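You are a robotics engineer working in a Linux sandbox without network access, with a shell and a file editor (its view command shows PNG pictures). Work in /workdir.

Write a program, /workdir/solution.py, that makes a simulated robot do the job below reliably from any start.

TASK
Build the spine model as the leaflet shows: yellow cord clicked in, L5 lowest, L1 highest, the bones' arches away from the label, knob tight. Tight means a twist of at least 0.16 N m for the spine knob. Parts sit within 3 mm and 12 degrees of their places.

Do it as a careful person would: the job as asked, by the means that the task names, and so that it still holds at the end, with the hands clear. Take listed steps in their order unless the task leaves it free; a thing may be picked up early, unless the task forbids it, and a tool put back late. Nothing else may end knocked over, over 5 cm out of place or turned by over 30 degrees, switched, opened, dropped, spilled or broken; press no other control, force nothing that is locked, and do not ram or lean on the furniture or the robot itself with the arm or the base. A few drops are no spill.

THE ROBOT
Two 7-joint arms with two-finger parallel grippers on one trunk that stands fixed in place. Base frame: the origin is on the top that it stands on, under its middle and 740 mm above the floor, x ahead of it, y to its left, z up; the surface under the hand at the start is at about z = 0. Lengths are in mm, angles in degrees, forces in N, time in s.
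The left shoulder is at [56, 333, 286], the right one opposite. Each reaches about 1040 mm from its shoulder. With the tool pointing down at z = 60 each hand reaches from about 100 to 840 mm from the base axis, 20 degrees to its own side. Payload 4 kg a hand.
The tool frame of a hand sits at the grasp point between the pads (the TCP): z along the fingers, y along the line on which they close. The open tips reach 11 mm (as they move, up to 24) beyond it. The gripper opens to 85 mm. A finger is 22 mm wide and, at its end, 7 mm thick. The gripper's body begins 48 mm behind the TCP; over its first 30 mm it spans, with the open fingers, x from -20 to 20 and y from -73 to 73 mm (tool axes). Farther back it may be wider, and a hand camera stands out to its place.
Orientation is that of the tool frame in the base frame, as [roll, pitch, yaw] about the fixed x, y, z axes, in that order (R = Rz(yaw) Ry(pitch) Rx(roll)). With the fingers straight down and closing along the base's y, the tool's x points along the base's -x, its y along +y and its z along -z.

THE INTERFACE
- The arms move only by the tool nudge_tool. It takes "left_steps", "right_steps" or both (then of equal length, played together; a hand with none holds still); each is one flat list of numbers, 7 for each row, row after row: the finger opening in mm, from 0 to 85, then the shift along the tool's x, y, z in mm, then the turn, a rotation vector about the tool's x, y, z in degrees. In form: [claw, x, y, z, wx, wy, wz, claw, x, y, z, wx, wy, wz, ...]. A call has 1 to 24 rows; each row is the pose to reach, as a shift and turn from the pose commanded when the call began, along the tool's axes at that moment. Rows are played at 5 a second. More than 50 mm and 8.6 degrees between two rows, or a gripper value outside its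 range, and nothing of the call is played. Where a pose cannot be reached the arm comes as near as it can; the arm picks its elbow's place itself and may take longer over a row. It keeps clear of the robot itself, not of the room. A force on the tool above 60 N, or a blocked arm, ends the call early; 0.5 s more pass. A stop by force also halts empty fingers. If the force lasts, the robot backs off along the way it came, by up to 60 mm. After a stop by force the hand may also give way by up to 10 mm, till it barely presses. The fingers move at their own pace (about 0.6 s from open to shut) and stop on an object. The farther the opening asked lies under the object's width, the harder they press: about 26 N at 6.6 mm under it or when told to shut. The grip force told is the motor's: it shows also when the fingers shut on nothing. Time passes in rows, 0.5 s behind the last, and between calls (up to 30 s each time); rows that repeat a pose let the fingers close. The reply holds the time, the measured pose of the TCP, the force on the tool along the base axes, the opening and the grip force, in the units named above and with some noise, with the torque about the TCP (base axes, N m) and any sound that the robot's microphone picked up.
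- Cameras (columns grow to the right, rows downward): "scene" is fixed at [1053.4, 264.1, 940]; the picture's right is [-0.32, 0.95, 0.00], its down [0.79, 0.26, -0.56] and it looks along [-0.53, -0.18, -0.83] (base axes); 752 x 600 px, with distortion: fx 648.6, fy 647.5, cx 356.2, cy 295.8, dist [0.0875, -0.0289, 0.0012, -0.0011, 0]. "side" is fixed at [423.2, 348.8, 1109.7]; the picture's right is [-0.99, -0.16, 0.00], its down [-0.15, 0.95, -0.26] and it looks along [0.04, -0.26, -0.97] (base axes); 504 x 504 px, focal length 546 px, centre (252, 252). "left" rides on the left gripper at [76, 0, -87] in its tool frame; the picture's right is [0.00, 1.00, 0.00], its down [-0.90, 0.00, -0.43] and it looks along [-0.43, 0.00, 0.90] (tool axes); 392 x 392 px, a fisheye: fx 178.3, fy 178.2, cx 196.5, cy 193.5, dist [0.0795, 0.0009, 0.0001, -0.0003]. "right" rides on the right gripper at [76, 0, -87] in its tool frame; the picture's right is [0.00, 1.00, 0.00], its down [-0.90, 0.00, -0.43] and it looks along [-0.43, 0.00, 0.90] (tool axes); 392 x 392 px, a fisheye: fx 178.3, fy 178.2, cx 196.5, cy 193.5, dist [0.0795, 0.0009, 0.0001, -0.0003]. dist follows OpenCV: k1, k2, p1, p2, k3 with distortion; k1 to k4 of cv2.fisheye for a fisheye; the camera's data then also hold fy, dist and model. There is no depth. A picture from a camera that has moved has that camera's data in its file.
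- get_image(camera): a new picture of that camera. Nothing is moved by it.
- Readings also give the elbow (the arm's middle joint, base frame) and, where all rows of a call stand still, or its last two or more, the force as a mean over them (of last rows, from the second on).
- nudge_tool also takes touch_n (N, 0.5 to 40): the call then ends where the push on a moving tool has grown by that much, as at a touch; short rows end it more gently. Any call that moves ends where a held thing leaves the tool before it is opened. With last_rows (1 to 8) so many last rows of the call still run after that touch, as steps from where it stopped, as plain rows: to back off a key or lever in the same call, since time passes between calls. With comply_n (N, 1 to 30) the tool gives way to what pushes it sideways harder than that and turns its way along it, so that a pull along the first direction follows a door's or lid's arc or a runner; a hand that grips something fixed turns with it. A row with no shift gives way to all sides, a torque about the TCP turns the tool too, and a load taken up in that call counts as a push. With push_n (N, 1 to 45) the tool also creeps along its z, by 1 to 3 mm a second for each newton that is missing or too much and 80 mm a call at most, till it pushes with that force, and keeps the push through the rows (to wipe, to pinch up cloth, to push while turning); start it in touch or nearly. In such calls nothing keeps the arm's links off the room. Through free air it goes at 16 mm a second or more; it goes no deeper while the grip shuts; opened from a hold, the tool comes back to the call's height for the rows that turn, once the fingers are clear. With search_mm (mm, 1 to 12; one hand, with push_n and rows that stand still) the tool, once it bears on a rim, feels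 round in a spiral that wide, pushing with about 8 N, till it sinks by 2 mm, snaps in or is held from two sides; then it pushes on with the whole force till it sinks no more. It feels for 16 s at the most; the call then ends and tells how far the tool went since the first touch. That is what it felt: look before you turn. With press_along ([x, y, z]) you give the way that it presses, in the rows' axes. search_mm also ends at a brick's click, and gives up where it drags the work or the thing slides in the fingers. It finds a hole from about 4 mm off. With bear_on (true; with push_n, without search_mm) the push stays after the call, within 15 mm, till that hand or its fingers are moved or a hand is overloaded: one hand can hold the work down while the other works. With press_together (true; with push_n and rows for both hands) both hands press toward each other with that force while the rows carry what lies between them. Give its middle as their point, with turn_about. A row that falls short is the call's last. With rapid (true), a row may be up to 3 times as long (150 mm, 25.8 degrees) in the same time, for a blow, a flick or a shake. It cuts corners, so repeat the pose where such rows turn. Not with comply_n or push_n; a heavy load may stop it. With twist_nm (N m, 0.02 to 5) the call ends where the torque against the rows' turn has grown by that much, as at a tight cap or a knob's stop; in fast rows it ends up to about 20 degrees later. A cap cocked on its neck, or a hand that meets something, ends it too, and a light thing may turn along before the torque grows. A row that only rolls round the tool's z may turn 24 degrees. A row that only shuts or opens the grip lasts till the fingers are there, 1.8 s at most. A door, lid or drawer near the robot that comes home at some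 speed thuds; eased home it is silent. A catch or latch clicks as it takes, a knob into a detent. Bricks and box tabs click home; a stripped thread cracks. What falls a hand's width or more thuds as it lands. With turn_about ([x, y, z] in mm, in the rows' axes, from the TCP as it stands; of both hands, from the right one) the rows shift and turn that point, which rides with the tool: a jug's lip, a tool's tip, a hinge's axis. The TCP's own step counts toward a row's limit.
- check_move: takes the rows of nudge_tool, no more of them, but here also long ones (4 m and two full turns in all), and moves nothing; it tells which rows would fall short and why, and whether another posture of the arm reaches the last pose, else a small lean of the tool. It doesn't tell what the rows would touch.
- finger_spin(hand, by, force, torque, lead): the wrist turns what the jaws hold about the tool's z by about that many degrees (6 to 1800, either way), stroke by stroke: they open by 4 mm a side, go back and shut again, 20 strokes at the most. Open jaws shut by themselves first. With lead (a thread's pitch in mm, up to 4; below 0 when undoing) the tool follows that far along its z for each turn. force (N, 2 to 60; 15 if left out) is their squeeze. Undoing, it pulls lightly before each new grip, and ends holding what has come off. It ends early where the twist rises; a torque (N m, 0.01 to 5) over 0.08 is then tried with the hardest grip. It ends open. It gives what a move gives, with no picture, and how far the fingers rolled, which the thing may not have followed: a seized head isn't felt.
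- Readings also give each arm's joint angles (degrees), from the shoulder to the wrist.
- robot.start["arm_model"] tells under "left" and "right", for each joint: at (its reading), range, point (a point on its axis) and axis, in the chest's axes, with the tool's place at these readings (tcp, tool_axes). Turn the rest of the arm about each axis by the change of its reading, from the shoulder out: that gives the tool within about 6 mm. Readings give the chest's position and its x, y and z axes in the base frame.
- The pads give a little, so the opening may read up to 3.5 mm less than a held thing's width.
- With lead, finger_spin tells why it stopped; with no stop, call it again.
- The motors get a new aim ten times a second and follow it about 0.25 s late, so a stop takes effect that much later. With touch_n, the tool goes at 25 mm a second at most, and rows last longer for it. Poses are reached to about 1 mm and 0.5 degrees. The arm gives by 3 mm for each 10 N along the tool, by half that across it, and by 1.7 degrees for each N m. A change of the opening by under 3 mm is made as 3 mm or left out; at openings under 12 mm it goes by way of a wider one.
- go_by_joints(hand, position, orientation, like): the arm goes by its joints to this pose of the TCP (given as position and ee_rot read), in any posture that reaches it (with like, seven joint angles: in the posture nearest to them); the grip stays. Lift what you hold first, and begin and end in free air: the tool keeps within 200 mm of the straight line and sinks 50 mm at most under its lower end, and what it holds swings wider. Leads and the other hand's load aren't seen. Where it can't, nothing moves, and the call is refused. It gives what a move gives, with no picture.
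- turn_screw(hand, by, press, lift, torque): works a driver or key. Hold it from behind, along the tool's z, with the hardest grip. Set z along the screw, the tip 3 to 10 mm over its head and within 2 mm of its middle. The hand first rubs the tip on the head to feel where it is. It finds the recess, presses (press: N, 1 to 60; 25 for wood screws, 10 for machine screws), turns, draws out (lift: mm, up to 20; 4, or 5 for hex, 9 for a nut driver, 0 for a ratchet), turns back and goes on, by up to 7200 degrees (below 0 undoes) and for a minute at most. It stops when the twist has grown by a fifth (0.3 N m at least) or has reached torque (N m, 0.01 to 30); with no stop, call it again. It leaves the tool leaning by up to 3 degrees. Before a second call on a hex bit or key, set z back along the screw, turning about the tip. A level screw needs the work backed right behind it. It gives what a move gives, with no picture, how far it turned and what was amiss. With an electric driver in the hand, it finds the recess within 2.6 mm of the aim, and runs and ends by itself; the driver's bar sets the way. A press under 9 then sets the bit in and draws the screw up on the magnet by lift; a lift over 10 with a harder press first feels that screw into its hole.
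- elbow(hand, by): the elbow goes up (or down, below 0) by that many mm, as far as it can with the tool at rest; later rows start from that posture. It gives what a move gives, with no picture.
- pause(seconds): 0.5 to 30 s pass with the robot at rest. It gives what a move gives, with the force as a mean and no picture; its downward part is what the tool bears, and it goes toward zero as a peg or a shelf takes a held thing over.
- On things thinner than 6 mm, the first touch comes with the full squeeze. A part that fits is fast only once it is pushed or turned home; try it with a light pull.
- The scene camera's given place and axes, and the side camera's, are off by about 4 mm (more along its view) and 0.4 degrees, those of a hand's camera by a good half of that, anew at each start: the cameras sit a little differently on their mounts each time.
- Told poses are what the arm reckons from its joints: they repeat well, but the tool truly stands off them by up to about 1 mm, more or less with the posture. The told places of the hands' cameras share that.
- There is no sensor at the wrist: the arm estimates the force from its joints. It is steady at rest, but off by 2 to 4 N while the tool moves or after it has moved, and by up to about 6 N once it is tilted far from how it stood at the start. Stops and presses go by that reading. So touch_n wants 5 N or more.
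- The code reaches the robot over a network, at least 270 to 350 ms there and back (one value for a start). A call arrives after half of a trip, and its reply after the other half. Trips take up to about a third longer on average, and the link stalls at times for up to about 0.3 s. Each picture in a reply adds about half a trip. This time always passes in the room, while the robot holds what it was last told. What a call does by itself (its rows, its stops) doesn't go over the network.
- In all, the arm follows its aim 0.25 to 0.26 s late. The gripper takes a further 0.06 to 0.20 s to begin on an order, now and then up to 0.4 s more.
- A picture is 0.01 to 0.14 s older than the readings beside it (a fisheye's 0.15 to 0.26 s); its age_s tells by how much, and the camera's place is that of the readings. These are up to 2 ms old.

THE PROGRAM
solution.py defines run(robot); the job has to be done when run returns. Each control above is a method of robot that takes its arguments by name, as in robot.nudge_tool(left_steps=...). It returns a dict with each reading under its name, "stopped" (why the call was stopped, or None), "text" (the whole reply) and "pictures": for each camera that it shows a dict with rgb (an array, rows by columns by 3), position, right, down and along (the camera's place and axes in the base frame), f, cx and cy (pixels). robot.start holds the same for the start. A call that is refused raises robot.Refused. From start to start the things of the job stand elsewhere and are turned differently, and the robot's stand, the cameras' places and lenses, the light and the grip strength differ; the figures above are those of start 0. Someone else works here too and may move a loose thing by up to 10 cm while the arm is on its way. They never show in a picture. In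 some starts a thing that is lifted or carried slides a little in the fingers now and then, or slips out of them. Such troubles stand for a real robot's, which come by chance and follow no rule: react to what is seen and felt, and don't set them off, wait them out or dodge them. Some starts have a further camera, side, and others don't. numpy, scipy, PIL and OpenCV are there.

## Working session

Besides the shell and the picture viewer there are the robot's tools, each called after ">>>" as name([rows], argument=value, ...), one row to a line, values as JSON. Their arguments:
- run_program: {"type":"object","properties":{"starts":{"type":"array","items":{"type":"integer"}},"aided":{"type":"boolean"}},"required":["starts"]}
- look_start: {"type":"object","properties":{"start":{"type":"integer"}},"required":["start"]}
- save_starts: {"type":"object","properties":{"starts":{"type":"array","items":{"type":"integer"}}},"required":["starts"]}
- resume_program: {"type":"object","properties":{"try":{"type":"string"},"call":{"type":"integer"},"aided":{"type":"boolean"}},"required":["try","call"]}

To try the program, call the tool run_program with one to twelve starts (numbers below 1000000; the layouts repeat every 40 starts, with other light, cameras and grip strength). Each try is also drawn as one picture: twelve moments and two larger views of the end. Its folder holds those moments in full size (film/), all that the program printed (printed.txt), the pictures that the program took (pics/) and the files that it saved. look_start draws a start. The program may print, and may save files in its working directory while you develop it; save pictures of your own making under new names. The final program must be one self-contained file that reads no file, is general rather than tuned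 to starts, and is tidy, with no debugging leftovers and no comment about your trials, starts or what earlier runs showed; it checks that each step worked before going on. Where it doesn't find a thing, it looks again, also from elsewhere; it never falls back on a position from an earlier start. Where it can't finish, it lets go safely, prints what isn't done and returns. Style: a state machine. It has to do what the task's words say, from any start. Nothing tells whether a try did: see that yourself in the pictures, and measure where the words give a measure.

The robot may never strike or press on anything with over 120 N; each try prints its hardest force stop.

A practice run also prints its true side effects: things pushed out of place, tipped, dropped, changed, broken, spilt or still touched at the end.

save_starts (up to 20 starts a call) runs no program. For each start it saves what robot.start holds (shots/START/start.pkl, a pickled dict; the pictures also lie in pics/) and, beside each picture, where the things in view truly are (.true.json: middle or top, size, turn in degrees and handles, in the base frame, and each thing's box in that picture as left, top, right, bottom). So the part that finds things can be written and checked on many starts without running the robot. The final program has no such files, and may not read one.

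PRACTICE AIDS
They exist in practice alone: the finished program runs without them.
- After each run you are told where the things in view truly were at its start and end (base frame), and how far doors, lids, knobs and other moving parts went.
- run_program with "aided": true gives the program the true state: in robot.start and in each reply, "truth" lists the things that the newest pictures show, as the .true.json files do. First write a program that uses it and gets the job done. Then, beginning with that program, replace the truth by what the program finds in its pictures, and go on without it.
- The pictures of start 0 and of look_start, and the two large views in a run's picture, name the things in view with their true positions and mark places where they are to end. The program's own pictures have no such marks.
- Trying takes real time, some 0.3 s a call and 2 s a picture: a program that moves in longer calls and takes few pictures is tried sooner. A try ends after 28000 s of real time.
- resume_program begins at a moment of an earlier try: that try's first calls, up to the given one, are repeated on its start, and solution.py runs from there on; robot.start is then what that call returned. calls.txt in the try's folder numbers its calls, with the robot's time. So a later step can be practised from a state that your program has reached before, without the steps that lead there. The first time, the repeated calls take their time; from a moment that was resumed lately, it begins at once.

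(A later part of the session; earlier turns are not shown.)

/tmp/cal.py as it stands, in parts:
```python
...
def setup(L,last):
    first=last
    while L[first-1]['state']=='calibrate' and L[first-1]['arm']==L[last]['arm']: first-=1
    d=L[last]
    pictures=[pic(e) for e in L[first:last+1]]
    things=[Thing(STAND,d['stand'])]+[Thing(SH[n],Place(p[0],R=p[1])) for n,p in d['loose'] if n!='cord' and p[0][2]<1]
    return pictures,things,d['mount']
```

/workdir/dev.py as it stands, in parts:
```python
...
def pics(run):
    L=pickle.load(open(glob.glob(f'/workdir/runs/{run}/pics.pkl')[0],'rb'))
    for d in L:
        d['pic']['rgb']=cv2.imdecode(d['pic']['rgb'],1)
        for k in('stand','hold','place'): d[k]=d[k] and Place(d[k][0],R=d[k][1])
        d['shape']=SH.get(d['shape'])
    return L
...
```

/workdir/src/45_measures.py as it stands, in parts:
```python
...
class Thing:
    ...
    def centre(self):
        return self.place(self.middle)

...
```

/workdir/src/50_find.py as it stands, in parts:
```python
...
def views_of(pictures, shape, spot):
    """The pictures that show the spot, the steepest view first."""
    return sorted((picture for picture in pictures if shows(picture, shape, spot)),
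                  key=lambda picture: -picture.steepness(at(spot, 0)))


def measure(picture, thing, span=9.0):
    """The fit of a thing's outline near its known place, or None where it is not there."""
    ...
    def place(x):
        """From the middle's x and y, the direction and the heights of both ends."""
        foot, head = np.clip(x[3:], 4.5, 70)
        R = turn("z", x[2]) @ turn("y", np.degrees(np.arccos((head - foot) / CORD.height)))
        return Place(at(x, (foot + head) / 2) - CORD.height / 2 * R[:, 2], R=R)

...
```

```bash
cd /workdir; cat src/50_find.py; cat /tmp/cal.py; cat /tmp/a.py
```

```text
# Finding the things

CELL = 4.0
TABLE = np.stack(np.broadcast_arrays(np.arange(-40, 1120, CELL)[:, None], np.arange(-380, 381, CELL), 0.0), -1)


def likeness(picture, shape, spots, yaws):
    """How much each spot and turn looks like the shape, from 0 to 1."""
    turns = np.array([turn("z", yaw) for yaw in yaws])

    def seen(image, local):
        return picture.sample(image, spots[:, None, None] + np.einsum("tij,nj->tni", turns, local - shape.middle))

    inside = sum(share * seen(picture.looks[look], points).mean(-1) for look, share, points in shape.probes)
    ground = 1 - picture.looks[shape.probes[0][0]] if spots[0, 2] else picture.looks["wood"]
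    beside = np.maximum(seen(ground, shape.around), seen(ground, shape.around + shape.height * UP)).mean(-1)
    return (inside / sum(probe[1] for probe in shape.probes) * beside) ** 1.5


def match(pictures, shape, centre, span):
    """How much the best place near the centre, and at its height, looks like the shape, and that place."""
    yaws = np.arange(0, max(shape.period, 1), 15.0)
    for step in (span / 3, span / 9):
        grid = np.arange(-3, 3.1) * step
        spots = np.array([centre + [x, y, 0] for x in grid for y in grid])
        scores = np.mean([likeness(picture, shape, spots, yaws) for picture in pictures], axis=0)
        best = yaws[np.argmax(scores.max(0))]
        turned = wrap(yaws - best, max(shape.period, 1))
        top = np.maximum(scores - scores.max() + 0.04, 0) * (np.abs(turned) < 40)
        centre, yaw = at(top.sum(1) @ spots / top.sum(), centre[2]), best + top.sum(0) @ turned / top.sum()
        yaws = yaw + (np.arange(-12, 12.1, 3) if shape.period else np.zeros(1))
    return float(scores.max()), Place(centre - turn("z", yaw) @ shape.middle, yaw)


def shows(picture, shape, spot):
    points = at(spot, shape.height) + circle(2 * shape.radius)
    return picture.steepness(at(spot, 0)) > 0.58 and picture.sees(points).mean() > 0.9


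def views_of(pictures, shape, spot):
    """The pictures that show the spot, the steepest view first."""
    return sorted((picture for picture in pictures if shows(picture, shape, spot)),
                  key=lambda picture: -picture.steepness(at(spot, 0)))


def measure(picture, thing, span=9.0):
    """The fit of a thing's outline near its known place, or None where it is not there."""
    shape = thing.shape
    if shape is STAND:
        fit = Fit(picture, STAND, thing.place, ON_TABLE[:2], (5, 3, 1.5))
    elif shape is CORD:
        fit = Fit(picture, CORD, thing.place, ON_TABLE if thing.fallen else ON_TABLE[:2], (6, 3, 1.5))
    else:
        score, place = match([picture], shape, thing.centre(), span)
        if score < 0.35:
            return None
        fit = Fit(picture, shape, place)
    return fit if fit.share > 0.3 else None


def find_blobs(pictures, shape, z):
    """Spots at that height where any of the pictures shows a patch of about the shape's colour and size."""
    spots, sigma, points = [], shape.radius / CELL / 2, TABLE + (z + shape.height) * UP
    for picture in pictures:
        chart = picture.sample(picture.looks[shape.probes[0][0]], points) * picture.sees(points)
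        blobs = ndimage.gaussian_filter(chart, sigma) - ndimage.gaussian_filter(chart, 2.2 * sigma)
        for spot in points[(blobs == ndimage.maximum_filter(blobs, int(3 * sigma))) & (blobs > 0.12)]:
            if shows(picture, shape, spot) and all(apart(spot, other) > 10 for other in spots):
                spots.append(at(spot, z))
    return spots


def find_all(pictures, shape):
    """Every place on the table that may hold the shape, as (likeness, place), the likeliest first."""
    matches = []
    for spot in find_blobs(pictures, shape, 0):
        pair = [match([picture], shape, spot, 8 + shape.radius / 4) for picture in views_of(pictures, shape, spot)[:2]]
        score, place = max(pair, key=lambda m: m[0])
        matches.append((0.75 * score + 0.25 * min(m[0] for m in pair), place))
    found = []
    for score, place in sorted(matches, key=lambda m: -m[0]):
        if all(apart(place(shape.middle), other(shape.middle)) > shape.radius for _, other in found):
            found.append((score, place))
    return found


def find_raised(pictures, shape, spot):
    """Places near the spot at which the shape lies on top of something, as (likeness, place)."""
    found = []
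    for seed in find_blobs(pictures, shape, 16):
        views = views_of(pictures, shape, seed)[:4]
        if apart(seed, spot) < 130 and len(views) > 1:
            heights = np.arange(-10.0, 45, 4)
            scores = np.array([match(views, shape, at(seed, z), 8 + shape.radius / 4)[0] for z in heights])
            top = np.maximum(scores - scores.max() + 0.05, 0)
            found.append(match(views, shape, at(seed, top @ heights / top.sum()), 8 + shape.radius / 4))
    return [(score, place.moved([0, 0, RAISED_SLACK / 2, 0, 0, 0])) for score, place in found if place.p[2] > 5]


def colour_misfit(picture, shape, place):
    """How far the colour of a vertebra's three tips is from that of the shape."""
    points = place(shape.tips[:, None] + np.r_[circle(5, count=6), circle(10, count=8)])
    colours = np.stack([picture.sample(picture.red, points), picture.sample(picture.blue, points)], -1)
    plain = np.array([-0.08, 0.12])
    way = (shape.tip_colour - plain) / np.linalg.norm(shape.tip_colour - plain)
    along = (colours - plain) @ way
    aside = np.abs((colours - plain) @ [-way[1], way[0]])
    return -float(np.sort(along - 2 * aside, axis=1)[:, -3:].mean())


def find_upright_cord(pictures, spots, z, yaw=0.0):
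    """How much the likeliest of the spots looks like the cord standing with its foot at z, and that place."""
    def score(spots):
        total, count = 0.0, 0.0
        shaft, over = spots[:, None] + column(z + 36, z + 172)[::2], spots[:, None] + column(z + 194, z + 208)
        for picture in pictures:
            total += (picture.sample(picture.looks["yellow"], shaft) * picture.sees(shaft)).mean(-1)
            total -= 0.3 * picture.sample(picture.looks["yellow"], over).mean(-1)
            count += picture.sees(shaft).mean(-1)
        return total / np.maximum(count, 0.8 * min(len(pictures), 2))

    spots = spots[np.argmax(score(spots))] + np.array([(x, y, 0) for x in range(-6, 7) for y in range(-6, 7)])
    scores = score(spots)
    return float(scores.max()), Place(at(spots[scores > scores.max() - 0.05].mean(0), z), yaw)


def find_fallen_cord(pictures, spot):
    """How much the likeliest place looks like the cord lying on the table or across something, and that place.

    Its foot is the end nearer to the spot where it was dropped."""
    def place(x):
        """From the middle's x and y, the direction and the heights of both ends."""
        foot, head = np.clip(x[3:], 4.5, 70)
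        R = turn("z", x[2]) @ turn("y", np.degrees(np.arccos((head - foot) / CORD.height)))
        return Place(at(x, (foot + head) / 2) - CORD.height / 2 * R[:, 2], R=R)

    def score(x):
        shaft = place(x)(np.linspace(2, CORD.height - 2, 40)[:, None] * UP)
        return np.mean([picture.sample(image, shaft).mean() for picture, image in zip(views, images)])

    patches, count = ndimage.label(ndimage.gaussian_filter(table_chart(pictures, "yellow"), 2) > 0.08)
    patch = TABLE[patches == 1 + np.argmax(np.bincount(patches.ravel(), minlength=2)[1:])]
    views = [p for p in pictures if count and p.steepness(patch.mean(0)) > 0.7 and p.sees(patch).mean() > 0.9]
    if len(views) < 2:
        return 0.0, None
    way = np.linalg.svd(patch - patch.mean(0), full_matrices=False)[2][0]
    x = np.r_[patch.mean(0)[:2], bearing(way if way @ (patch.mean(0) - spot) > 0 else -way), 10, 10]
    for blur in (5, 2, 1):
        images = [ndimage.gaussian_filter(ramp(picture.blue, -0.06, -0.2), blur) for picture in views]
        x[3:] = np.clip(x[3:], 4.5, 70)
        x = minimize(lambda x: -score(x), x, method="Nelder-Mead",
                     options={"initial_simplex": x + blur * np.r_[np.zeros((1, 5)), np.eye(5)]}).x
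    x[3:] *= x[3:] > 10
    return float(score(x)), place(x)


def find_cord(pictures, stand, trouble):
    """The cord's place, or None. It stands in its block unless there has been trouble."""
    found = [find_upright_cord(pictures, TABLE.reshape(-1, 3), CORD_IN_BLOCK)]
    if trouble is not None and found[0][0] < 0.8:
        found += [find_upright_cord(pictures, at(stand(SACRUM.socket), 0)[None], CORD_SEAT, stand.yaw + 270),
                  find_fallen_cord(pictures, trouble)]
    score, place = max(found, key=lambda entry: entry[0])
    note('cord scores', [f[0] for f in found], place.p, place.yaw, place.lean)  # DEV
    return place if score > 0.55 else None


def table_chart(pictures, look):
    """A look as the pictures show it on the table, steep views counting most."""
    total, weights = 0.0, 1e-3
    for picture in pictures:
        weight = picture.sees(TABLE) * (picture.position[2] / np.linalg.norm(TABLE - picture.position, axis=2)) ** 6
        total, weights = total + weight * picture.sample(picture.looks[look], TABLE), weights + weight
    return total / weights


def find_bare(pictures, things):
    """Where the table has wide room, once the given things are taken away."""
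    bare = table_chart(pictures, "wood") > 0.6
    for thing in things:
        bare |= np.linalg.norm(TABLE - at(thing.centre(), 0), axis=2) < thing.shape.radius + 20
    return ndimage.binary_erosion(bare, iterations=14)


def find_leaflet(pictures):
    """How well the leaflet's front edge shows on the table, and the place of its middle."""
    chart = (table_chart(pictures, "pale") - table_chart(pictures, "wood")).astype(np.float32)
    grid = np.arange(-60, 61) * CELL
    best = (-1.0, None)
    for yaw in np.arange(0, 360, 2.0):
        x, y = (np.add.outer(grid * axis[0], grid * axis[1]) for axis in turn("z", yaw).T[:2])
        face = (np.abs(x) < 208) & (y > 2) & (y < 40)
        table = (np.abs(x) < 235) & (y > -22) & (y < 14) & ((np.abs(x) > 214) | (y < -2))
        scores = cv2.filter2D(chart, -1, (face / face.sum() - table / table.sum()) / 2, borderType=cv2.BORDER_CONSTANT)
        if scores.max() > best[0]:
            best = (float(scores.max()), Place(TABLE.reshape(-1, 3)[scores.argmax()], yaw))
    return best


def measure_stand(picture, place):
    """The stand's place near the given one, or None, and whether the label has confirmed it."""
    base = measure(picture, Thing(STAND, place))
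    if base is None:
        return None, False
    label = Fit(picture, LABEL, base.place, np.r_[ON_TABLE[2:], [[*base.place.R[:, 1], 0, 0, 0]]])
    note('stand', base.place.p, base.share, label.place.p, label.place.yaw, label.share)  # DEV
    return (label.place, True) if label.share > 0.75 else (base.place, False)


def find_stand(pictures, known=None):
    """The stand's place, wherever it is and however it is turned, or None."""
    seeds = [place for score, place in find_all(pictures, STAND)[:2] if score > 0.25]
    for seed in [known] + seeds if known else seeds:
        for picture in views_of(pictures, STAND, seed.p):
            place, _ = measure_stand(picture, seed)
            if place is not None:
                turned = max((Place(place.p, yaw) for yaw in range(0, 360, 3)), key=lambda q:
                             picture.sample(picture.looks["cream"], q(LABEL.face)).mean()
                             + picture.sample(picture.looks["dark"], q(LABEL.around)).mean())
                place, confirmed = measure_stand(picture, turned)
                if confirmed:
                    return place
    return None


def measure_hold(picture, shape, place, p, R):
    """The place of a held part in the tool frame (p, R). It counts as level unless it has plainly slid, never up."""
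    def fitted(freedoms, start):
        return Fit(picture, shape, start, np.c_[freedoms[:, :3] @ R.T, freedoms[:, 3:] @ R.T], (6, 4, 2.5, 1.5), pivot)

    pivot = p + 14 * R[:, 2]
    freedoms = {CORD: AS_SWUNG, KNOB: AS_GRIPPED}.get(shape, AS_SLID)
    fit = fitted(freedoms, place)
    if fit.share < 0.7:
        slides = product((-4, 0, 4), (-4, 0, 4), (-12, 0, 12)) if freedoms is AS_SLID else product((-5, 5), [0], [0])
        starts = [place.moved(np.r_[R @ [x, 0, z], tilt * R[:, 1]], pivot) for x, z, tilt in slides]
        fit = max([fit] + [fitted(freedoms, start) for start in starts], key=lambda fit: fit.share)
    before, after = place.within(p, R), fit.place.within(p, R)
    tilt = Rotation.from_matrix(after.R @ before.R.T).as_rotvec(degrees=True)[1]
    note('held', shape.name, fit.share, after.p - before.p, Rotation.from_matrix(after.R @ before.R.T).as_rotvec(degrees=True))  # DEV
    sunk = after.p[2] - before.p[2]
    slid = abs(tilt) > 5.5 if shape is DISC else abs(tilt) > 2.6 or sunk > 2.6
    if freedoms is AS_SLID and (not slid or sunk < -1.5):
        fit = max(fitted(AS_GRIPPED, place), fit, key=lambda f: f.share - 0.2 * (f is fit))
    return fit.place.within(p, R)


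def find_mount(pictures, things, mount):
    """The camera mount with which the pictures agree on where the things are. Corrects their places too."""
    for _ in range(2):
        fits = {thing: list(filter(None, (measure(picture, thing)
                                          for picture in views_of(pictures, thing.shape, thing.centre()))))
                for thing in things}
        things = sorted((thing for thing in things if len(fits[thing]) > 1), key=lambda thing: -len(fits[thing]))[:7]
        if not things:
            raise Setback("too little is in view to check the camera")
        places, mount, scatter = agree([fits[thing] for thing in things], mount)
        for thing, place in zip(things, places):
            thing.place = Place(place.p, thing.place.yaw if thing.shape is STAND else place.yaw)
        for picture in pictures:
            picture.remount(mount)
    note('mount', mount, scatter, [(t.shape.name, len(fits[t])) for t in things])  # DEV
    if scatter > 0.5:
        raise Setback("the camera's pictures do not agree")
    return mount


def is_seated(picture, shape, place):
    """Whether the picture shows the part at its place on the stand. A vertebra has to hide the disc under it."""
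    look, _, points = shape.probes[0]
    shown = picture.sample(picture.looks["deep blue" if shape is DISC else look], place(points)).mean()
    note('seated', shape.name, shown, *([picture.sample(picture.looks["deep blue"], place(points * [1, 1, 0])).mean(), -colour_misfit(picture, shape, place)] if shape in VERTEBRAE else []))  # DEV
    if shape not in VERTEBRAE:
        return shown > (0.75 if shape is SACRUM else 0.5)
    under = picture.sample(picture.looks["deep blue"], place(points * [1, 1, 0])).mean()
    return shown > 0.5 and under < 0.4 and colour_misfit(picture, shape, place) < 0


def find_parts(pictures, wanted, stand, ghosts, trouble):
    """The wanted parts, as far as the pictures show them.

    ghosts: spots where a near look has found nothing; trouble: a spot where the next part may lie on something."""
    kinds = [shape if shape not in VERTEBRAE else VERTEBRAE[2] for shape in wanted if shape is not CORD]
    seen = [(score + 0.15 * (kind is SACRUM), Thing(kind, place)) for kind in set(kinds)
            for score, place in find_all(pictures, kind) if score > 0.42]
    if trouble is not None and wanted[0] is not CORD:
        seen += [(score + 0.3, Thing(kinds[0], place))
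                 for score, place in find_raised(pictures, kinds[0], trouble) if score > 0.6]
    seen = [(score - 0.25 * sum(np.linalg.norm(thing.centre() - ghost) < 15 for ghost in ghosts), thing)
            for score, thing in seen]
    things = []
    for score, thing in sorted(seen, key=lambda entry: -entry[0]):
        free = all(apart(thing.centre(), other.centre()) > 0.7 * max(thing.shape.radius, other.shape.radius) + 8
                   for other in things) and apart(thing.centre(), stand.p) > (30 if thing.raised else STAND.radius)
        if thing.shape in kinds and free and score > 0.2 and abs(thing.centre()[1]) < TABLE_SIDE:
            kinds.remove(thing.shape)
            things.append(thing)
    bones, levels = [thing for thing in things if thing.shape in VERTEBRAE], [s for s in wanted if s in VERTEBRAE]
    misfits = [[np.mean([colour_misfit(picture, shape, bone.place)
                         for picture in views_of(pictures, shape, bone.centre())[:2]] or 0) for shape in levels]
               for bone in bones]
    for bone, level in zip(*linear_sum_assignment(np.reshape(misfits, (len(bones), len(levels))))):
        bones[bone].shape = levels[level]
    cord = find_cord(pictures, stand, trouble) if CORD in wanted else None
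    return things + [Thing(CORD, cord)] if cord else things
from dev import *
def setup(L,last):
    first=last
    while L[first-1]['state']=='calibrate' and L[first-1]['arm']==L[last]['arm']: first-=1
    d=L[last]
    pictures=[pic(e) for e in L[first:last+1]]
    things=[Thing(STAND,d['stand'])]+[Thing(SH[n],Place(p[0],R=p[1])) for n,p in d['loose'] if n!='cord' and p[0][2]<1]
    return pictures,things,d['mount']
from dev import *
def setup(L,last):
    first=last
    while L[first-1]['state']=='calibrate' and L[first-1]['arm']==L[last]['arm']: first-=1
    d=L[last]
    pictures=[pic(e) for e in L[first:last+1]]
    things=[Thing(STAND,d['stand'])]+[Thing(SH[n],Place(p[0],R=p[1])) for n,p in d['loose'] if n!='cord' and p[0][2]<1]
    return pictures,things,d['mount']
import re,time
part=int(sys.argv[1]); out=[]
last={}
def note(*a):
    if a[0]=='mount': last['s']=a[2]
import dev; dev.note=note
for f in sorted(glob.glob('runs/029*/log.txt')+glob.glob('runs/03*/log.txt'))[part::2]:
    run=f.split('/')[1]; L=None
    for l in open(f):
        m=re.search(r'p(\d+) mount \[(.*?)\] (\S+) (.*)',l)
        if not m: continue
        L=L or pics(run)
        pictures,things,mount=setup(L,int(m.group(1)))
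        t=time.time()
        try: new=find_mount(pictures,things,mount)
        except Setback as e: new=np.full(6,np.nan)
        out.append((run,m.group(1),np.array(m.group(2).split(),float),float(m.group(3)),new,last['s'],time.time()-t))
pickle.dump(out,open(f'/tmp/cal{part}.pkl','wb'))
```

```bash
cd /workdir; cat dev.py | head -60; cat > /tmp/b.py <<'E'
import sys; sys.path.insert(0,'/tmp')
from cal import *
for run,n in (('037_start111',12),('029_start88',87),('029_start88',74),('038_start778904',80),('032_start111',12)):
    L=pics(run)
    pictures,things,mount=setup(L,n)
    print(run,n)
    for t in things:
        fits=list(filter(None,(measure(p,t) for p in views_of(pictures,t.shape,t.centre()))))
        if len(fits)>1: print('  ',t.shape.name,t.shape.period,[(np.round(f.place.p[:2],1).tolist(),round(f.place.yaw),round(f.share,2)) for f in fits])
E
python - < /tmp/b.py
```

```text
import glob,pickle,sys
import lib0
from lib0 import show,data,ortho
for f in sorted(glob.glob('/workdir/src/*.py')):
    exec(compile(open(f).read(),f,'exec'))
X,Y=np.eye(3)[:2]
def cpic(run,d):
    return Picture(d['pic'],pickle.load(open(glob.glob(f'/workdir/runs/{run}/mount_{d["arm"]}.pkl')[0],'rb')))
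def cortho(P,pl,z,x0,x1,y0,y1,res,grid=10):
    a=np.arange(x0,x1,res); b=np.arange(y1,y0,-res)
    L=np.stack(np.broadcast_arrays(a[None,:],b[:,None],z),-1)
    uv=P.project(pl(L)).astype(np.float32)
    im=cv2.remap(np.ascontiguousarray(P.data['rgb']),uv[...,0],uv[...,1],cv2.INTER_CUBIC)
    if grid:
        for g in np.arange(np.ceil(x0/grid)*grid,x1,grid):
            for h in np.arange(np.ceil(y0/grid)*grid,y1,grid):
                cv2.circle(im,(int(round((g-x0)/res)),int(round((y1-h)/res))),1 if (g or h) else 3,(255,0,0),-1)
    return im
LEVEL={(88,86):5,(84,86):4,(90,85):3,(82,85):2,(74,84):1}
def level(t): return LEVEL[tuple(int(v) for v in t['size'][:2])]
def tplace(t):
    n=t['name']; pl=Place(at(t['centre'],0),t['yaw'])
    if n=='vertebra': return Place(pl([0,-(t['size'][1]-31-level(t))/2,0]),t['yaw'])
    if n=='sacrum': return Place(pl([0,-11,0]),t['yaw'])
    return pl
def shots():
    from stats import truth
    import os
    for s in sorted(int(x) for x in os.listdir('/workdir/shots')):
        st=pickle.load(open(f'/workdir/shots/{s}/start.pkl','rb'))
        yield s,[Picture(st['pictures'][c],np.zeros(6)) for c in('left','right')],truth(s)
KIND={'spinal disc':DISC,'sacrum':SACRUM,'spine knob':KNOB,'yellow nerve cord':CORD}
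def tshape(t): return VERTEBRAE[5-level(t)] if t['name']=='vertebra' else KIND.get(t['name'])
def tlayout(T):
    L=Layout()
    for t in T:
        sh=tshape(t)
        if sh is CORD: L.block=Place(at(t["centre"],0)); L.loose.append(Thing(CORD,Place(at(t["centre"],6))))
        elif sh: L.loose.append(Thing(sh,tplace(t)))
        elif t['name']=='spine stand': L.stand=tplace(t)
        elif t['name']=='leaflet': L.leaflet=Place(tplace(t)([0,-96.5,0]),t['yaw'])
    if L.leaflet is None: L.leaflet=Place([680,-185,0],180)
    L.bare=(np.abs(TABLE[...,1])<310)&(TABLE[...,0]<1000)
    return L
SH={s.name:s for s in [DISC,SACRUM,KNOB,CORD,STAND]+VERTEBRAE}
def note(*a): pass
def pics(run):
    L=pickle.load(open(glob.glob(f'/workdir/runs/{run}/pics.pkl')[0],'rb'))
    for d in L:
        d['pic']['rgb']=cv2.imdecode(d['pic']['rgb'],1)
        for k in('stand','hold','place'): d[k]=d[k] and Place(d[k][0],R=d[k][1])
        d['shape']=SH.get(d['shape'])
    return L
def pic(d,mount=None): return Picture(d['pic'],d['mount'] if mount is None else mount,d['width'])
def draw(P,fits=(),pts=(),k=3,crop=None):
    im=cv2.resize(np.ascontiguousarray(P.data['rgb']),None,fx=k,fy=k,interpolation=cv2.INTER_CUBIC)
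    q=lambda uv:tuple(int(round(v)) for v in (np.array(uv)+0.5)*k-0.5)
    for f in fits:
        for uv,e,w in zip(P.project(f.place(f.local)),f.edge,f.weight):
            cv2.circle(im,q(uv),1,(255,0,0) if w>0.3 else (0,0,255),-1)
037_start111 12
   stand 360.0 [([441.5, 193.1], 99, 0.9), ([434.8, 194.4], 99, 0.92), ([437.4, 187.8], 99, 0.82), ([437.8, 188.2], 99, 0.94), ([434.9, 194.2], 99, 0.99)]
   sacrum 360.0 [([289.2, -139.7], -160, 0.87), ([291.8, -133.0], -160, 0.93), ([286.1, -131.0], -158, 0.97)]
   disc 180.0 [([230.8, 57.1], 4, 0.98), ([235.3, 62.9], 5, 0.96)]
   disc 180.0 [([391.9, -112.8], 106, 0.98), ([389.4, -118.9], 107, 1.0), ([388.0, -118.6], 106, 0.98), ([385.2, -110.6], 106, 1.0), ([387.0, -110.5], 103, 0.96)]
   disc 180.0 [([608.3, 194.9], 170, 1.0), ([610.4, 188.4], 171, 0.98), ([614.1, 194.2], 170, 1.0), ([607.7, 194.4], 168, 1.0), ([611.2, 194.9], -10, 0.98), ([607.5, 193.4], -11, 1.0), ([611.5, 190.1], -11, 1.0), ([610.9, 188.5], 168, 1.0)]
   disc 180.0 [([370.3, 64.7], 153, 1.0), ([373.4, 69.9], 153, 1.0), ([369.8, 64.5], 154, 1.0), ([367.5, 70.9], 156, 0.98)]
   disc 180.0 [([281.6, 192.1], 167, 1.0), ([278.5, 197.8], 169, 1.0), ([285.8, 197.5], 171, 1.0), ([278.9, 198.2], -11, 0.98)]
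   L4 360.0 [([863.0, 124.1], -80, 1.0), ([862.9, 123.0], -81, 1.0)]
   L2 360.0 [([544.6, -97.4], -86, 0.96), ([546.2, -97.3], -88, 1.0), ([542.0, -89.5], -85, 1.0)]
   L3 360.0 [([522.5, 12.7], 33, 1.0), ([519.3, 7.4], 33, 1.0), ([520.4, 7.1], 33, 0.98), ([516.3, 13.7], 31, 1.0), ([516.6, 14.6], 31, 1.0)]
029_start88 87
   stand 360.0 [([426.2, 26.2], -178, 0.42), ([423.1, 33.7], -178, 0.51), ([417.9, 26.4], -178, 0.44), ([423.0, 22.5], -178, 0.61)]
   disc 180.0 [([224.4, 257.5], 166, 0.96), ([218.5, 250.5], 166, 0.98), ([214.8, 255.9], 165, 1.0), ([218.6, 262.2], 166, 1.0), ([223.9, 259.1], 166, 0.81), ([224.6, 253.4], 167, 1.0), ([220.3, 258.2], -12, 0.96)]
   disc 180.0 [([86.0, 139.6], 155, 0.98), ([80.1, 133.5], 156, 1.0), ([83.6, 138.9], 154, 0.98), ([80.0, 138.9], 154, 0.98), ([81.1, 136.3], 155, 0.98), ([80.7, 144.6], 156, 1.0)]
   L1 360.0 [([574.4, 189.5], -84, 0.97), ([576.9, 182.4], -85, 1.0)]
   knob 0.0 [([158.4, -141.7], 0, 1.0), ([163.7, -145.3], 0, 0.95), ([168.7, -139.4], 0, 0.88), ([166.6, -141.9], 0, 0.65)]
029_start88 74
   stand 360.0 [([426.3, 26.0], -178, 0.42), ([423.1, 34.1], -178, 0.53), ([417.5, 26.6], -178, 0.44), ([423.7, 22.8], -178, 0.62)]
   disc 180.0 [([224.7, 257.5], 166, 1.0), ([218.8, 250.7], 166, 1.0), ([214.3, 255.8], 165, 1.0), ([218.7, 262.3], 167, 1.0), ([223.9, 259.1], 164, 0.77), ([224.5, 253.2], 165, 1.0), ([220.6, 258.2], -13, 0.96)]
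   disc 180.0 [([86.1, 139.6], 154, 1.0), ([80.5, 133.7], 155, 1.0), ([83.5, 138.9], 154, 0.98), ([80.5, 138.7], 156, 1.0), ([81.5, 136.7], 155, 0.96), ([80.6, 144.7], 154, 1.0)]
   L1 360.0 [([574.1, 189.8], -84, 1.0), ([577.0, 182.4], -86, 1.0)]
   knob 0.0 [([158.2, -141.5], 0, 0.98), ([164.0, -145.1], 0, 0.98), ([169.2, -139.7], 0, 0.88), ([166.6, -142.0], 0, 0.72)]
038_start778904 80
   stand 360.0 [([598.6, 14.6], 84, 0.6), ([598.9, 7.5], 84, 0.56), ([592.3, 10.4], 84, 0.53)]
   disc 180.0 [([199.6, -212.5], 145, 0.98), ([205.6, -210.4], 144, 1.0), ([202.0, -211.5], 147, 1.0)]
   disc 180.0 [([175.5, 92.2], 171, 1.0), ([181.6, 94.6], 170, 1.0), ([177.0, 94.1], 169, 0.96), ([179.4, 94.7], -11, 0.95), ([177.2, 96.1], -11, 0.98)]
   knob 0.0 [([400.9, -10.0], 0, 1.0), ([410.3, -12.8], 0, 0.98), ([406.7, -12.6], 0, 0.93), ([406.3, -5.9], 0, 0.77), ([404.6, -15.2], 0, 0.98)]
   L2 360.0 [([653.8, -125.8], 97, 1.0), ([647.8, -123.4], 97, 1.0), ([652.9, -119.5], 97, 0.98)]
032_start111 12
   stand 360.0 [([441.5, 193.2], 99, 0.9), ([434.9, 194.4], 99, 0.92), ([437.5, 187.9], 99, 0.83), ([438.0, 188.2], 99, 0.94), ([434.9, 194.4], 99, 0.99)]
   sacrum 360.0 [([289.2, -139.8], -160, 0.89), ([291.6, -133.2], -159, 1.0), ([286.3, -130.7], -161, 0.96)]
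   disc 180.0 [([230.8, 57.1], 4, 0.98), ([235.2, 63.0], 4, 0.98)]
   disc 180.0 [([370.4, 64.7], 153, 1.0), ([373.8, 70.1], 153, 0.96), ([369.6, 64.6], 153, 0.98), ([367.1, 70.9], 151, 1.0)]
   disc 180.0 [([391.8, -112.8], 106, 0.98), ([389.4, -118.9], 107, 1.0), ([388.1, -119.0], 106, 0.98), ([385.6, -110.2], 106, 1.0), ([387.0, -109.6], 103, 0.98)]
   disc 180.0 [([607.8, 194.7], 170, 1.0), ([610.8, 188.6], 167, 1.0), ([614.4, 194.4], 169, 1.0), ([607.3, 194.8], 167, 0.96), ([611.1, 194.8], -11, 0.96), ([607.6, 193.2], -12, 1.0), ([611.6, 190.2], -11, 1.0), ([610.9, 188.3], 168, 1.0)]
   disc 180.0 [([281.4, 192.1], 168, 1.0), ([278.3, 197.8], 167, 1.0), ([285.8, 197.4], 167, 1.0), ([278.5, 197.9], 169, 0.98)]
   L2 360.0 [([544.7, -97.5], -88, 0.98), ([546.3, -97.6], -89, 1.0), ([542.3, -88.8], -86, 1.0)]
   L3 360.0 [([522.4, 12.6], 32, 1.0), ([519.6, 7.3], 32, 1.0), ([520.5, 7.2], 34, 1.0), ([516.3, 14.0], 31, 1.0), ([516.8, 14.6], 33, 1.0)]
   L4 360.0 [([862.7, 123.9], -77, 1.0), ([863.2, 123.1], -80, 1.0)]
```

```bash
cd /workdir; cat src/70_job.py
```

```text
# The job

SURVEY_POSES = [Pose([290, 170, 330], 180), Pose([240, -120, 330], 180), Pose([500, 40, 330], 180),
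                Pose([650, 100, 305], 165, -25), Pose([420, -50, 330], 90)]
FURTHER_POSES = [Pose([330, -60, 330], 0), Pose([400, 230, 330], 0), Pose([430, 220, 330], 270),
                 Pose([660, 250, 320], 180, -30), Pose([560, -30, 330], 140, -20)]
OFFSETS = [(0, 0), (0, 0), (0, 1), (0, -1), (1.8, 0), (-1.8, 0), (0, 2), (0, -2),
           (2, 1.3), (-2, -1.3), (2, -1.3), (-2, 1.3)]
WIGGLES = [(0, 0, 0), (0, 0, 4), (0, 0, -4), (0, 0.8, 0), (0, -0.8, 0), (1.2, 0, 0), (-1.2, 0, 0)]
LOWEST_HAND = 198.0         # any lower, and the stud meets the gripper's body
TWIST = 0.25                # N m: well over tight, and short of turning the stand
PATIENCE = 8                # setbacks allowed for one part


class State(Enum):
    UNFOLD = auto()
    SURVEY = auto()
    CHOOSE = auto()
    CALIBRATE = auto()
    APPROACH = auto()
    PICK = auto()
    CARRY = auto()
    SET_DOWN = auto()
    THREAD = auto()
    PLUG_IN = auto()
    PUT_ON_KNOB = auto()
    TIGHTEN = auto()
    CHECK = auto()
    RECOVER = auto()
    GIVE_UP = auto()
    FINISH = auto()
    END = auto()


class Job:
    """The state machine. Each state is the method of its name, which returns the next state."""

    def __init__(self, robot):
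        self.robot = robot
        self.arms = [Arm(robot, "left"), Arm(robot, "right")]
        self.layout = Layout()
        self.plan = self.hold = self.failed = None
        self.setbacks = self.choices = 0
        self.screwed = 0.0
        self.reviewed = self.tight = self.wrong_end = False

    def run(self):
        state = State.UNFOLD
        while state is not State.END:
            try:
                state = getattr(self, state.name.lower())()
            except (Setback, self.robot.Refused, ValueError, IndexError) as setback:
                print(f"Setback in {state.name.lower()}: {setback}.")
                self.setbacks, self.failed = self.setbacks + 1, state
                if state in (State.GIVE_UP, State.FINISH):
                    state = State.FINISH if state is State.GIVE_UP else State.END
                else:
                    state = State.RECOVER if self.setbacks <= PATIENCE else State.GIVE_UP

    # States

    def unfold(self):
        """Brings both arms into their working posture, the right one out of the way."""
        left, right = self.arms
        for arm in self.arms:
            arm.move(line(arm.pose, arm.pose.level(HIGH_Z)))
        right.unfold(right.parking)
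        right.parked = True
        left.unfold(SURVEY_POSES[0].level(HIGH_Z))
        return State.SURVEY

    def survey(self):
        """Looks over the whole table, and from further places while something is missing."""
        layout, arm = self.layout, self.use(self.arms[0])
        wanted, stand = STEPS[len(layout.built):], None
        pictures = [] if layout.trouble is None else self.look_around(layout.trouble, 75)
        for count, pose in enumerate(SURVEY_POSES + FURTHER_POSES, 1):
            arm.travel(arm.wound(pose), opening=85)
            pictures.append(arm.look())
            if count >= len(SURVEY_POSES) + min(len(layout.ghosts) // 2 * 3, len(FURTHER_POSES)):
                stand = stand or find_stand(pictures, layout.stand)
                layout.loose = find_parts(pictures, wanted, stand, layout.ghosts, layout.trouble) if stand else []
                if stand and len(layout.loose) == len(wanted):
                    break
        if stand is None:
            raise Setback("the stand and its label are not to be seen")
        score, leaflet = find_leaflet(pictures)
        layout.stand, layout.leaflet = stand, leaflet if score > 0.55 else layout.leaflet
        for thing in layout.loose:
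            if thing.shape is CORD and thing.place.p[2] == CORD_IN_BLOCK:
                layout.block = Place(at(thing.place.p, 0))
        layout.bare = find_bare(pictures, layout.loose)
        note('survey', len(pictures), layout.stand.p, layout.stand.yaw, 'leaflet', score, leaflet.p, leaflet.yaw, [(t.shape.name, t.centre()[:3 if t.place.p[2] else 2], *([t.place.yaw, t.place.lean] if t.fallen else [])) for t in layout.loose])  # DEV
        return State.CHOOSE

    def choose(self):
        """Takes the leaflet's next part, and finds an arm, a grip and a way for it."""
        layout = self.layout
        if len(layout.built) == len(STEPS):
            return State.FINISH
        shape = STEPS[len(layout.built)]
        things = [thing for thing in layout.loose if thing.shape is shape]
        self.choices += 1
        if self.choices > 2 * PATIENCE:
            raise Setback(f"no headway with the {shape.name}")
        self.arm.rise()
        self.arm.untwist()
        for plan in options(layout, self.arms, things):
            if self.has_way(plan):
                self.plan = plan
                note('plan', shape.name, plan.arm.name, 'fetch' * plan.fetch, plan.grip.point, plan.grip.yaw, plan.grip.tilt, plan.grasp.p, plan.arm.roll(plan.grasp), plan.way_out[-1].p, plan.arm.roll(plan.way_out[-1]), sum(q.p[2] > 290 for q in plan.way_out), len(plan.way_out), plan.arm.read("joint angles"))  # DEV
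                return State.APPROACH if plan.arm.calibrated else State.CALIBRATE
            note('  rejected', shape.name, plan.arm.name, plan.fetch, plan.grip.yaw, plan.grip.tilt, plan.arm.roll(plan.grasp))  # DEV
        raise Setback(f"the {shape.name} is {'out of reach' if things else 'not to be seen'}")

    def calibrate(self):
        """Finds how the camera sits on the hand, from pictures of the same things from several sides."""
        layout, arm, pictures = self.layout, self.arm, []
        poses = next((views for views in close_views(layout, arm)
                      if arm.can(arm.route(arm.pose, views[0]) + views)), [])
        if poses:
            arm.travel(arm.above(poses[0]), opening=85)
            pictures.append(arm.look())
            if not self.undisturbed(pictures[0], poses[0].p):
                return State.SURVEY
            for pose in poses + [arm.above(poses[-1])]:
                arm.move(line(arm.pose, pose))
                pictures.append(arm.look())
        else:
            pictures += self.look_around(self.plan.thing.centre(), 0)
        pictures += self.look_around(layout.stand.p, 0)
        stand = Thing(STAND, layout.stand)
        marks = [thing for thing in layout.loose if thing.shape is not CORD and not thing.raised]
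        arm.mount = find_mount(pictures, [stand] + marks, arm.mount)
        arm.calibrated, layout.stand = True, stand.place
        return State.CHOOSE

    def approach(self):
        """Goes to the part, looking on the way whether all is still where it was."""
        plan, arm, thing = self.plan, self.arm, self.plan.thing
        hover = plan.grasp.back(HOVER)
        arm.travel(arm.above(hover), opening=85)
        if not self.undisturbed(arm.look(), thing.centre()):
            return State.SURVEY
        arm.move(line(arm.pose, hover))
        arm.mend_drift(0.8)
        picture = arm.look()
        fit = measure(picture, thing)
        if fit is None:
            self.layout.ghosts.append(thing.centre())
            raise Setback(f"the {thing.shape.name} is not where it was")
        if thing.shape in VERTEBRAE and not thing.raised:
            levels = [shape for shape in VERTEBRAE if shape not in self.layout.built]
            if min(levels, key=lambda shape: colour_misfit(picture, shape, fit.place)) is not thing.shape:
                raise Setback(f"this is not the {thing.shape.name}")
        shift, period = apart(fit.place.p, thing.place.p), 360 if thing.fallen else thing.shape.period
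        turned = wrap(fit.place.yaw - thing.place.yaw, period) if period else 0.0
        note('near', thing.shape.name, fit.place.p - thing.place.p, turned, fit.share)  # DEV
        thing.place = Place(fit.place.p, R=turn("z", turned) @ thing.place.R)
        clear = hand_gap(plan.grasp, plan.grip.opening, self.layout.obstacles(thing)) > -2
        as_planned = shift < 8 and abs(turned) < 10 and abs(plan.grasp.yaw - hover.yaw) < 20
        return State.PICK if clear and as_planned else State.CHOOSE

    def pick(self):
        """Closes on the part and lifts it."""
        plan, arm, thing = self.plan, self.arm, self.plan.thing
        grasp = plan.grasp
        above = grasp.back(HOVER - 2)
        self.layout.failed_grasps.append(grasp)
        way = line(arm.pose, above, 5) + [above] + line(above, grasp.moved(-RAISED_SLACK * thing.raised * UP), 5)
        if not arm.follow(way, opening=plan.grip.opening, touch_n=9):
            if (grasp.p - arm.measured()[0]) @ grasp.R[:, 2] > 3:
                raise Setback(f"the hand met something at the {thing.shape.name}")
            arm.go(arm.pose.back(1.0))
        width = arm.grip(0)
        note('grip', thing.shape.name, width, arm.measured()[0] - grasp.p)  # DEV
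        if not plan.grip.holds(width):
            raise Setback(f"the grip on the {thing.shape.name} is {width:.1f} mm wide")
        self.layout.failed_grasps.pop()
        self.hold = thing.place.within(*arm.measured())
        self.hold.p[1] = thing.place.within(grasp.p, grasp.R).p[1]
        self.bring(line(arm.pose, grasp.moved(LIFT * UP), 15))
        return State.CARRY

    def carry(self):
        """Takes the held part along the planned way."""
        plan = self.plan
        self.bring(line(self.arm.pose, plan.way_out[1]) + plan.way_out[2:])
        if plan.fetch:
            return State.SET_DOWN
        return {CORD: State.PLUG_IN, KNOB: State.PUT_ON_KNOB}.get(plan.thing.shape, State.THREAD)

    def set_down(self):
        """Puts the held part on the table."""
        plan, arm = self.plan, self.arm
        arm.go(arm.pose.moved((0.5 - LIFT) * UP), step=5, touch_n=8)
        self.check_grip()
        place = self.held()
        if place.p[2] > 14 + plan.thing.place.p[2] and self.setbacks <= PATIENCE:
            self.layout.bare &= np.linalg.norm(TABLE - at(place.p, 0), axis=2) > 100
            raise Setback(f"something is in the way of setting the {plan.thing.shape.name} down")
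        self.let_go(plan.grip.opening)
        plan.thing.place = plan.thing.laid(place(plan.thing.middle), place.yaw + 180 * self.wrong_end)
        self.wrong_end = False
        arm.move(line(arm.pose, arm.pose.back(HOVER)))
        note('down', place.p, place.yaw)  # DEV
        return State.CHOOSE

    def thread(self):
        """Brings the part's hole over the stud and lowers it, trying a little aside where it lands on the stud."""
        for x, y in OFFSETS:
            target = self.touch_stud(self.layout.stand.R @ [x, y, 0])
            foot = self.held().p[2]
            if foot > STAND.stud_top - 7:
                self.hold.p[2] += foot - STAND.stud_top
            elif self.slide_on(target):
                self.let_go(self.plan.grip.width + 10)
                return State.CHECK
            self.raise_to(OVER_STUD)
        raise Setback(f"the {self.plan.thing.shape.name} does not go onto the rod")

    def plug_in(self):
        """Pushes the cord into the sacrum's socket until it snaps in."""
        layout, arm, pushes = self.layout, self.arm, 0
        for attempt, (x, y) in enumerate(OFFSETS):
            beside = layout.stand(SACRUM.socket + [18, 6, 0])
            self.bring(line(arm.pose, arm.pose.moved(at(beside - self.held().p, 0)), 20))
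            sacrum = Fit(self.sight(), SACRUM, layout.on_stand(STAND.height), ON_TABLE * [[0.2], [0.2], [0.5]])
            target = Place(sacrum.place(SACRUM.socket + [x, y, 0]), self.held().yaw)
            note('socket', target.p - layout.stand(SACRUM.socket), sacrum.share, wrap(sacrum.place.yaw - layout.stand.yaw))  # DEV
            self.bring(line(arm.pose, self.aim(target, SOCKET_TOP + 10), 15))
            arm.mend_drift(0.8)
            foot = self.lower(target, CORD_SEAT - 2, step=2, touch=8)
            note('cord', (x, y), self.held().p - at(target.p, 0), arm.read('force'))  # DEV
            if foot < SOCKET_TOP - 5 + min(attempt, 4):
                pushes += 1
                arm.go(arm.pose.moved(-14 * UP), step=1, touch_n=24)
                note('push', self.held().p - at(target.p, 0), arm.read('force'))  # DEV
                if "snap" in arm.reply["text"]:
                    note('pushed', arm.pose.p, arm.measured()[0], arm.read('force'))  # DEV
                    self.let_go(30)
                    note('unloaded', arm.pose.p, arm.measured()[0], arm.read('force'))  # DEV
                    return State.CHECK
            self.raise_to(SOCKET_TOP + 16)
            if pushes == 2 and self.plan.thing.fallen:
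                self.wrong_end = True
                break
        raise Setback("the cord does not snap in")

    def put_on_knob(self):
        """Learns the stud's height with the knob's flat underside, then lets the knob sink onto the stud."""
        arm = self.arm
        for side in (1, -1, 1):
            self.touch_stud(4.5 * side * arm.R[:, 1])
            self.hold.p[2] += self.held().p[2] - STAND.stud_top
            self.raise_to(OVER_STUD)
            self.touch_stud(np.zeros(3))
            if self.held().p[2] > STAND.stud_top - 3.5:
                arm.follow([arm.pose] * 2, search_mm=4, push_n=8)
                arm.adopt()
                self.check_grip()
                note('search', self.held().p - self.layout.stand.p, arm.read('force'))  # DEV
            aside = at(self.held().p - self.layout.stand.p, 0)
            if np.linalg.norm(aside) > 3:
                self.bring(line(arm.pose, arm.pose.moved(aside * (1.5 / np.linalg.norm(aside) - 1)), 2))
            if abs(self.held().p[2] - KNOB_START) < 2.2:
                self.let_go(self.plan.grip.opening)
                self.screwed = 0.0
                return State.TIGHTEN
            self.raise_to(OVER_STUD + 5)
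        raise Setback("the knob does not go onto the stud")

    def tighten(self):
        """Spins the knob down a little at a time, keeping the hand level with it, until it is tight twice running."""
        arm, grip, rises = self.arm, self.plan.grip, 0
        facing = arm.pose.yaw - grip.yaw - self.layout.stand.yaw
        pose = arm.wound(grip.pose(self.layout.on_stand(KNOB_START, turned=facing)))
        if np.linalg.norm(pose.p - arm.pose.p) > 15:
            arm.travel(pose.back(20), opening=grip.opening)
        arm.go(pose, step=4, touch_n=8)
        for _ in range(18):
            height = pose.p[2] - self.screwed
            if abs(arm.pose.p[2] - height) > 1.5:
                note('relevel', arm.pose.p[2], height)  # DEV
                arm.go(arm.pose.level(height), step=2, touch_n=8)
            stop = arm.spin(40 if rises else 270, lead=PITCH, torque=TWIST, force=15)["stopped"] or ""
            self.screwed = min(self.screwed + PITCH * abs(arm.reply.get("fingers rolled", 0)) / 360, KNOB_TRAVEL)
            note('spin', arm.reply.get('fingers rolled'), stop, arm.measured()[0], arm.read('ft_torque'), arm.roll(arm.pose))  # DEV
            if "nothing" in stop:
                break
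            rises = rises + 1 if "twist" in stop else 0
            if rises == 2:
                self.tight = True
                self.layout.stand = Place(at(arm.pose.p, 0), self.layout.stand.yaw)
                return State.CHECK
        raise Setback("the knob does not get tight")

    def check(self):
        """Looks whether the part has come to rest in its place."""
        layout, arm, thing = self.layout, self.arm, self.plan.thing
        arm.rise()
        for yaw in arm.pose.yaw + arm.sign * np.array([0, 70, 140]) * (1 if arm.roll(arm.pose) < 170 else -1):
            arm.travel(arm.above(Pose(layout.stand.p - 50 * heading(yaw), yaw)), opening=85)
            if is_seated(arm.look(), thing.shape, layout.next_place()):
                if thing.shape is KNOB and not self.tight:
                    return State.TIGHTEN
                layout.loose.remove(thing)
                layout.built.append(thing.shape)
                self.setbacks, self.choices, self.reviewed = 0, 0, False
                layout.ghosts, layout.trouble = [], None
                return State.CHOOSE
        raise Setback(f"the {thing.shape.name} is not in its place")

    def recover(self):
        """Gets the hand free, setting down what it still holds, and looks afresh: first at the rod, if it was there."""
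        layout = self.layout
        if self.failed not in (State.UNFOLD, State.SURVEY, State.CHOOSE, State.CALIBRATE, State.RECOVER):
            layout.trouble = at(self.arm.pose.p, 0)
        if self.find_room():
            return State.CARRY
        if self.failed is State.CARRY:
            at_rod = self.plan.thing.shape is not CORD and apart(layout.trouble, layout.stand.p) < 30
        else:
            at_rod = self.failed in (State.THREAD, State.PUT_ON_KNOB, State.TIGHTEN)
        return State.CHECK if at_rod else State.SURVEY

    def give_up(self):
        """Sets down what the hand still holds."""
        if self.find_room():
            self.carry()
            self.set_down()
        return State.FINISH

    def finish(self):
        """Tells what is left undone and takes the hand away."""
        left = ", ".join(shape.name for shape in STEPS[len(self.layout.built):])
        print(f"Not done: {left}." if left else "The spine model is built.")
        if self.hold is not None:
            self.arm.go(self.arm.pose.moved(-self.held().p[2] * UP), step=5, touch_n=8)
            self.let_go(self.plan.grip.opening)
        self.arm.rise()
        self.arm.untwist()
        self.arm.park()
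        return State.END

    # Moving and holding

    def use(self, arm):
        """Gives the table to this arm."""
        for other in self.arms:
            if other is not arm:
                other.park()
        self.arm = arm
        return arm

    def has_way(self, plan):
        """Whether the arm can follow a clear way to the part and on with it. The plan keeps the way on."""
        arm, way_in = plan.arm, plan.way_in(self.layout)
        if way_in and self.use(arm).can(way_in):
            for plan.way_out in plan.ways_out(self.layout, self.arms, plan.grasp.moved(LIFT * UP)):
                if arm.can(way_in + plan.way_out):
                    return True
        return False

    def held(self):
        return self.hold.carried(*self.arm.measured())

    def aim(self, target, z):
        """The tool pose that has the held part upright over the target, with its foot at z."""
        pose = pose_like(np.zeros(3), target.R @ self.hold.R.T, self.arm.pose.yaw)
        return pose.moved(at(target.p, z) - pose.R @ self.hold.p)

    def bring(self, path):
        arrived = self.arm.follow(path)
        self.check_grip()
        if not arrived:
            raise Setback(f"the {self.plan.thing.shape.name} did not get where it was sent")

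    def lower(self, target, z, step, touch):
        """Lowers the held part until its foot is at z or it touches. Returns the foot's height."""
        foot = self.held().p[2]
        self.arm.follow(line(self.arm.pose, self.aim(target, foot), step)
                        + line(self.aim(target, foot), self.aim(target, z), step), touch_n=touch)
        self.check_grip()
        return self.held().p[2]

    def raise_to(self, z):
        self.bring(line(self.arm.pose, self.arm.pose.moved((z - self.held().p[2]) * UP), 8))

    def touch_stud(self, aside):
        """Lowers the held part onto the stud, or that far aside of it. Returns the place aimed at."""
        self.sight()
        arm, stand, period, yaw = self.arm, self.layout.stand, self.plan.thing.shape.period, self.held().yaw
        target = Place(stand.p + aside, yaw - (wrap(yaw - stand.yaw, period) if period else 0.0))
        self.bring(line(arm.pose, self.aim(target, OVER_STUD - 5), 15))
        arm.mend_drift(0.8)
        self.lower(target, STAND.stud_top - (14 if self.plan.thing.shape is KNOB else 10), step=2, touch=7)
        note('stud', self.plan.thing.shape.name, aside[:2], stand.R.T @ (self.held().p - stand.p), arm.read('force'))  # DEV
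        return target

    def slide_on(self, target):
        """Takes a part that is on the stud down the rod as far as the hand can go, with a wiggle where it catches."""
        depth = max(self.layout.seat() + 0.5, LOWEST_HAND - self.arm.measured()[0][2] + self.held().p[2])
        for x, y, turned in WIGGLES:
            foot = self.lower(Place(target([x, y, 0]), target.yaw + turned), depth, step=4, touch=10)
            note('rod', (x, y, turned), target.R.T @ (self.held().p - target.p), depth, self.arm.read('force'))  # DEV
            if foot < max(depth + 3.5, STAND.shoulder - 8):
                return True
            self.raise_to(foot + 4)
        return False

    def check_grip(self):
        if not self.plan.grip.holds(self.arm.width()) or "left the tool" in self.arm.reply["text"]:
            note('SLIP', self.plan.thing.shape.name, self.held().p, self.arm.width())  # DEV
            self.hold = None
            raise Setback(f"the {self.plan.thing.shape.name} has slipped from the fingers")

    def let_go(self, opening):
        self.arm.grip(opening)
        self.hold = None

    def find_room(self):
        """Raises the hand. Where it holds a part, plans a way to a free spot for it and returns True."""
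        arm, plan = self.arm, self.plan
        if self.hold is None:
            if arm.opening == 0 and arm.width() > 1:
                arm.grip(min(arm.width() + 10, 85))
            arm.rise()
            return False
        arm.rise()
        self.check_grip()
        plan.fetch = True
        for plan.way_out in plan.ways_out(self.layout, self.arms, arm.pose):
            if arm.can(plan.way_out):
                return True
        plan.way_out = [arm.pose] + arm.route(arm.pose, plan.grasp.moved(LIFT * UP))
        return True

    # Looking

    def look_around(self, spot, distance):
        """Pictures of a spot from up to three sides, taken from travel height."""
        arm, pictures = self.arm, []
        for roll in (40, 160, 280):
            yaw = bearing(spot - arm.shoulder) + arm.sign * roll
            pose = arm.above(Pose(spot - distance * heading(yaw), yaw))
            way = arm.route(arm.pose, pose)
            if path_gap(arm, way[len(way) // 2:], 85, self.layout.obstacles()) > 0 and arm.can(way):
                arm.travel(pose, opening=85)
                pictures.append(arm.look())
        return pictures

    def sight(self):
        """Measures the stand, and how the part lies in the fingers, in one picture."""
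        arm, layout, shape = self.arm, self.layout, self.plan.thing.shape
        picture = arm.look()
        if not self.plan.thing.fallen:
            stand, confirmed = measure_stand(picture, layout.stand)
            if stand is None:
                raise Setback("the stand is not where it was")
            if confirmed or apart(stand.p, layout.stand.p) > 1.5:
                layout.stand = stand
        p, R = arm.measured()
        self.hold = measure_hold(picture, shape, self.held(), p, R)
        return picture

    def undisturbed(self, picture, spot):
        """Whether the tall things, and all things near the spot, are still where they were seen."""
        layout = self.layout
        for thing in [] if self.reviewed else layout.loose + [Thing(STAND, layout.stand)]:
            centre, tall = thing.centre(), layout.obstacles(thing)
            near = apart(centre, spot) < (330 if thing.shape in (STAND, CORD) else 200)
            if near and shows(picture, thing.shape, centre):
                hidden = point_gap(np.linspace(centre, picture.position, 30), tall[tall[:, 2] > 60]) < 12
                if (thing.shape is STAND or not hidden) and measure(picture, thing) is None:
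                    print(f"The {thing.shape.name} seems to have been moved.")
                    note('MOVED', thing.shape.name, centre)  # DEV
                    self.reviewed = True
                    return False
        return True


def run(robot):
    Job(robot).run()
```

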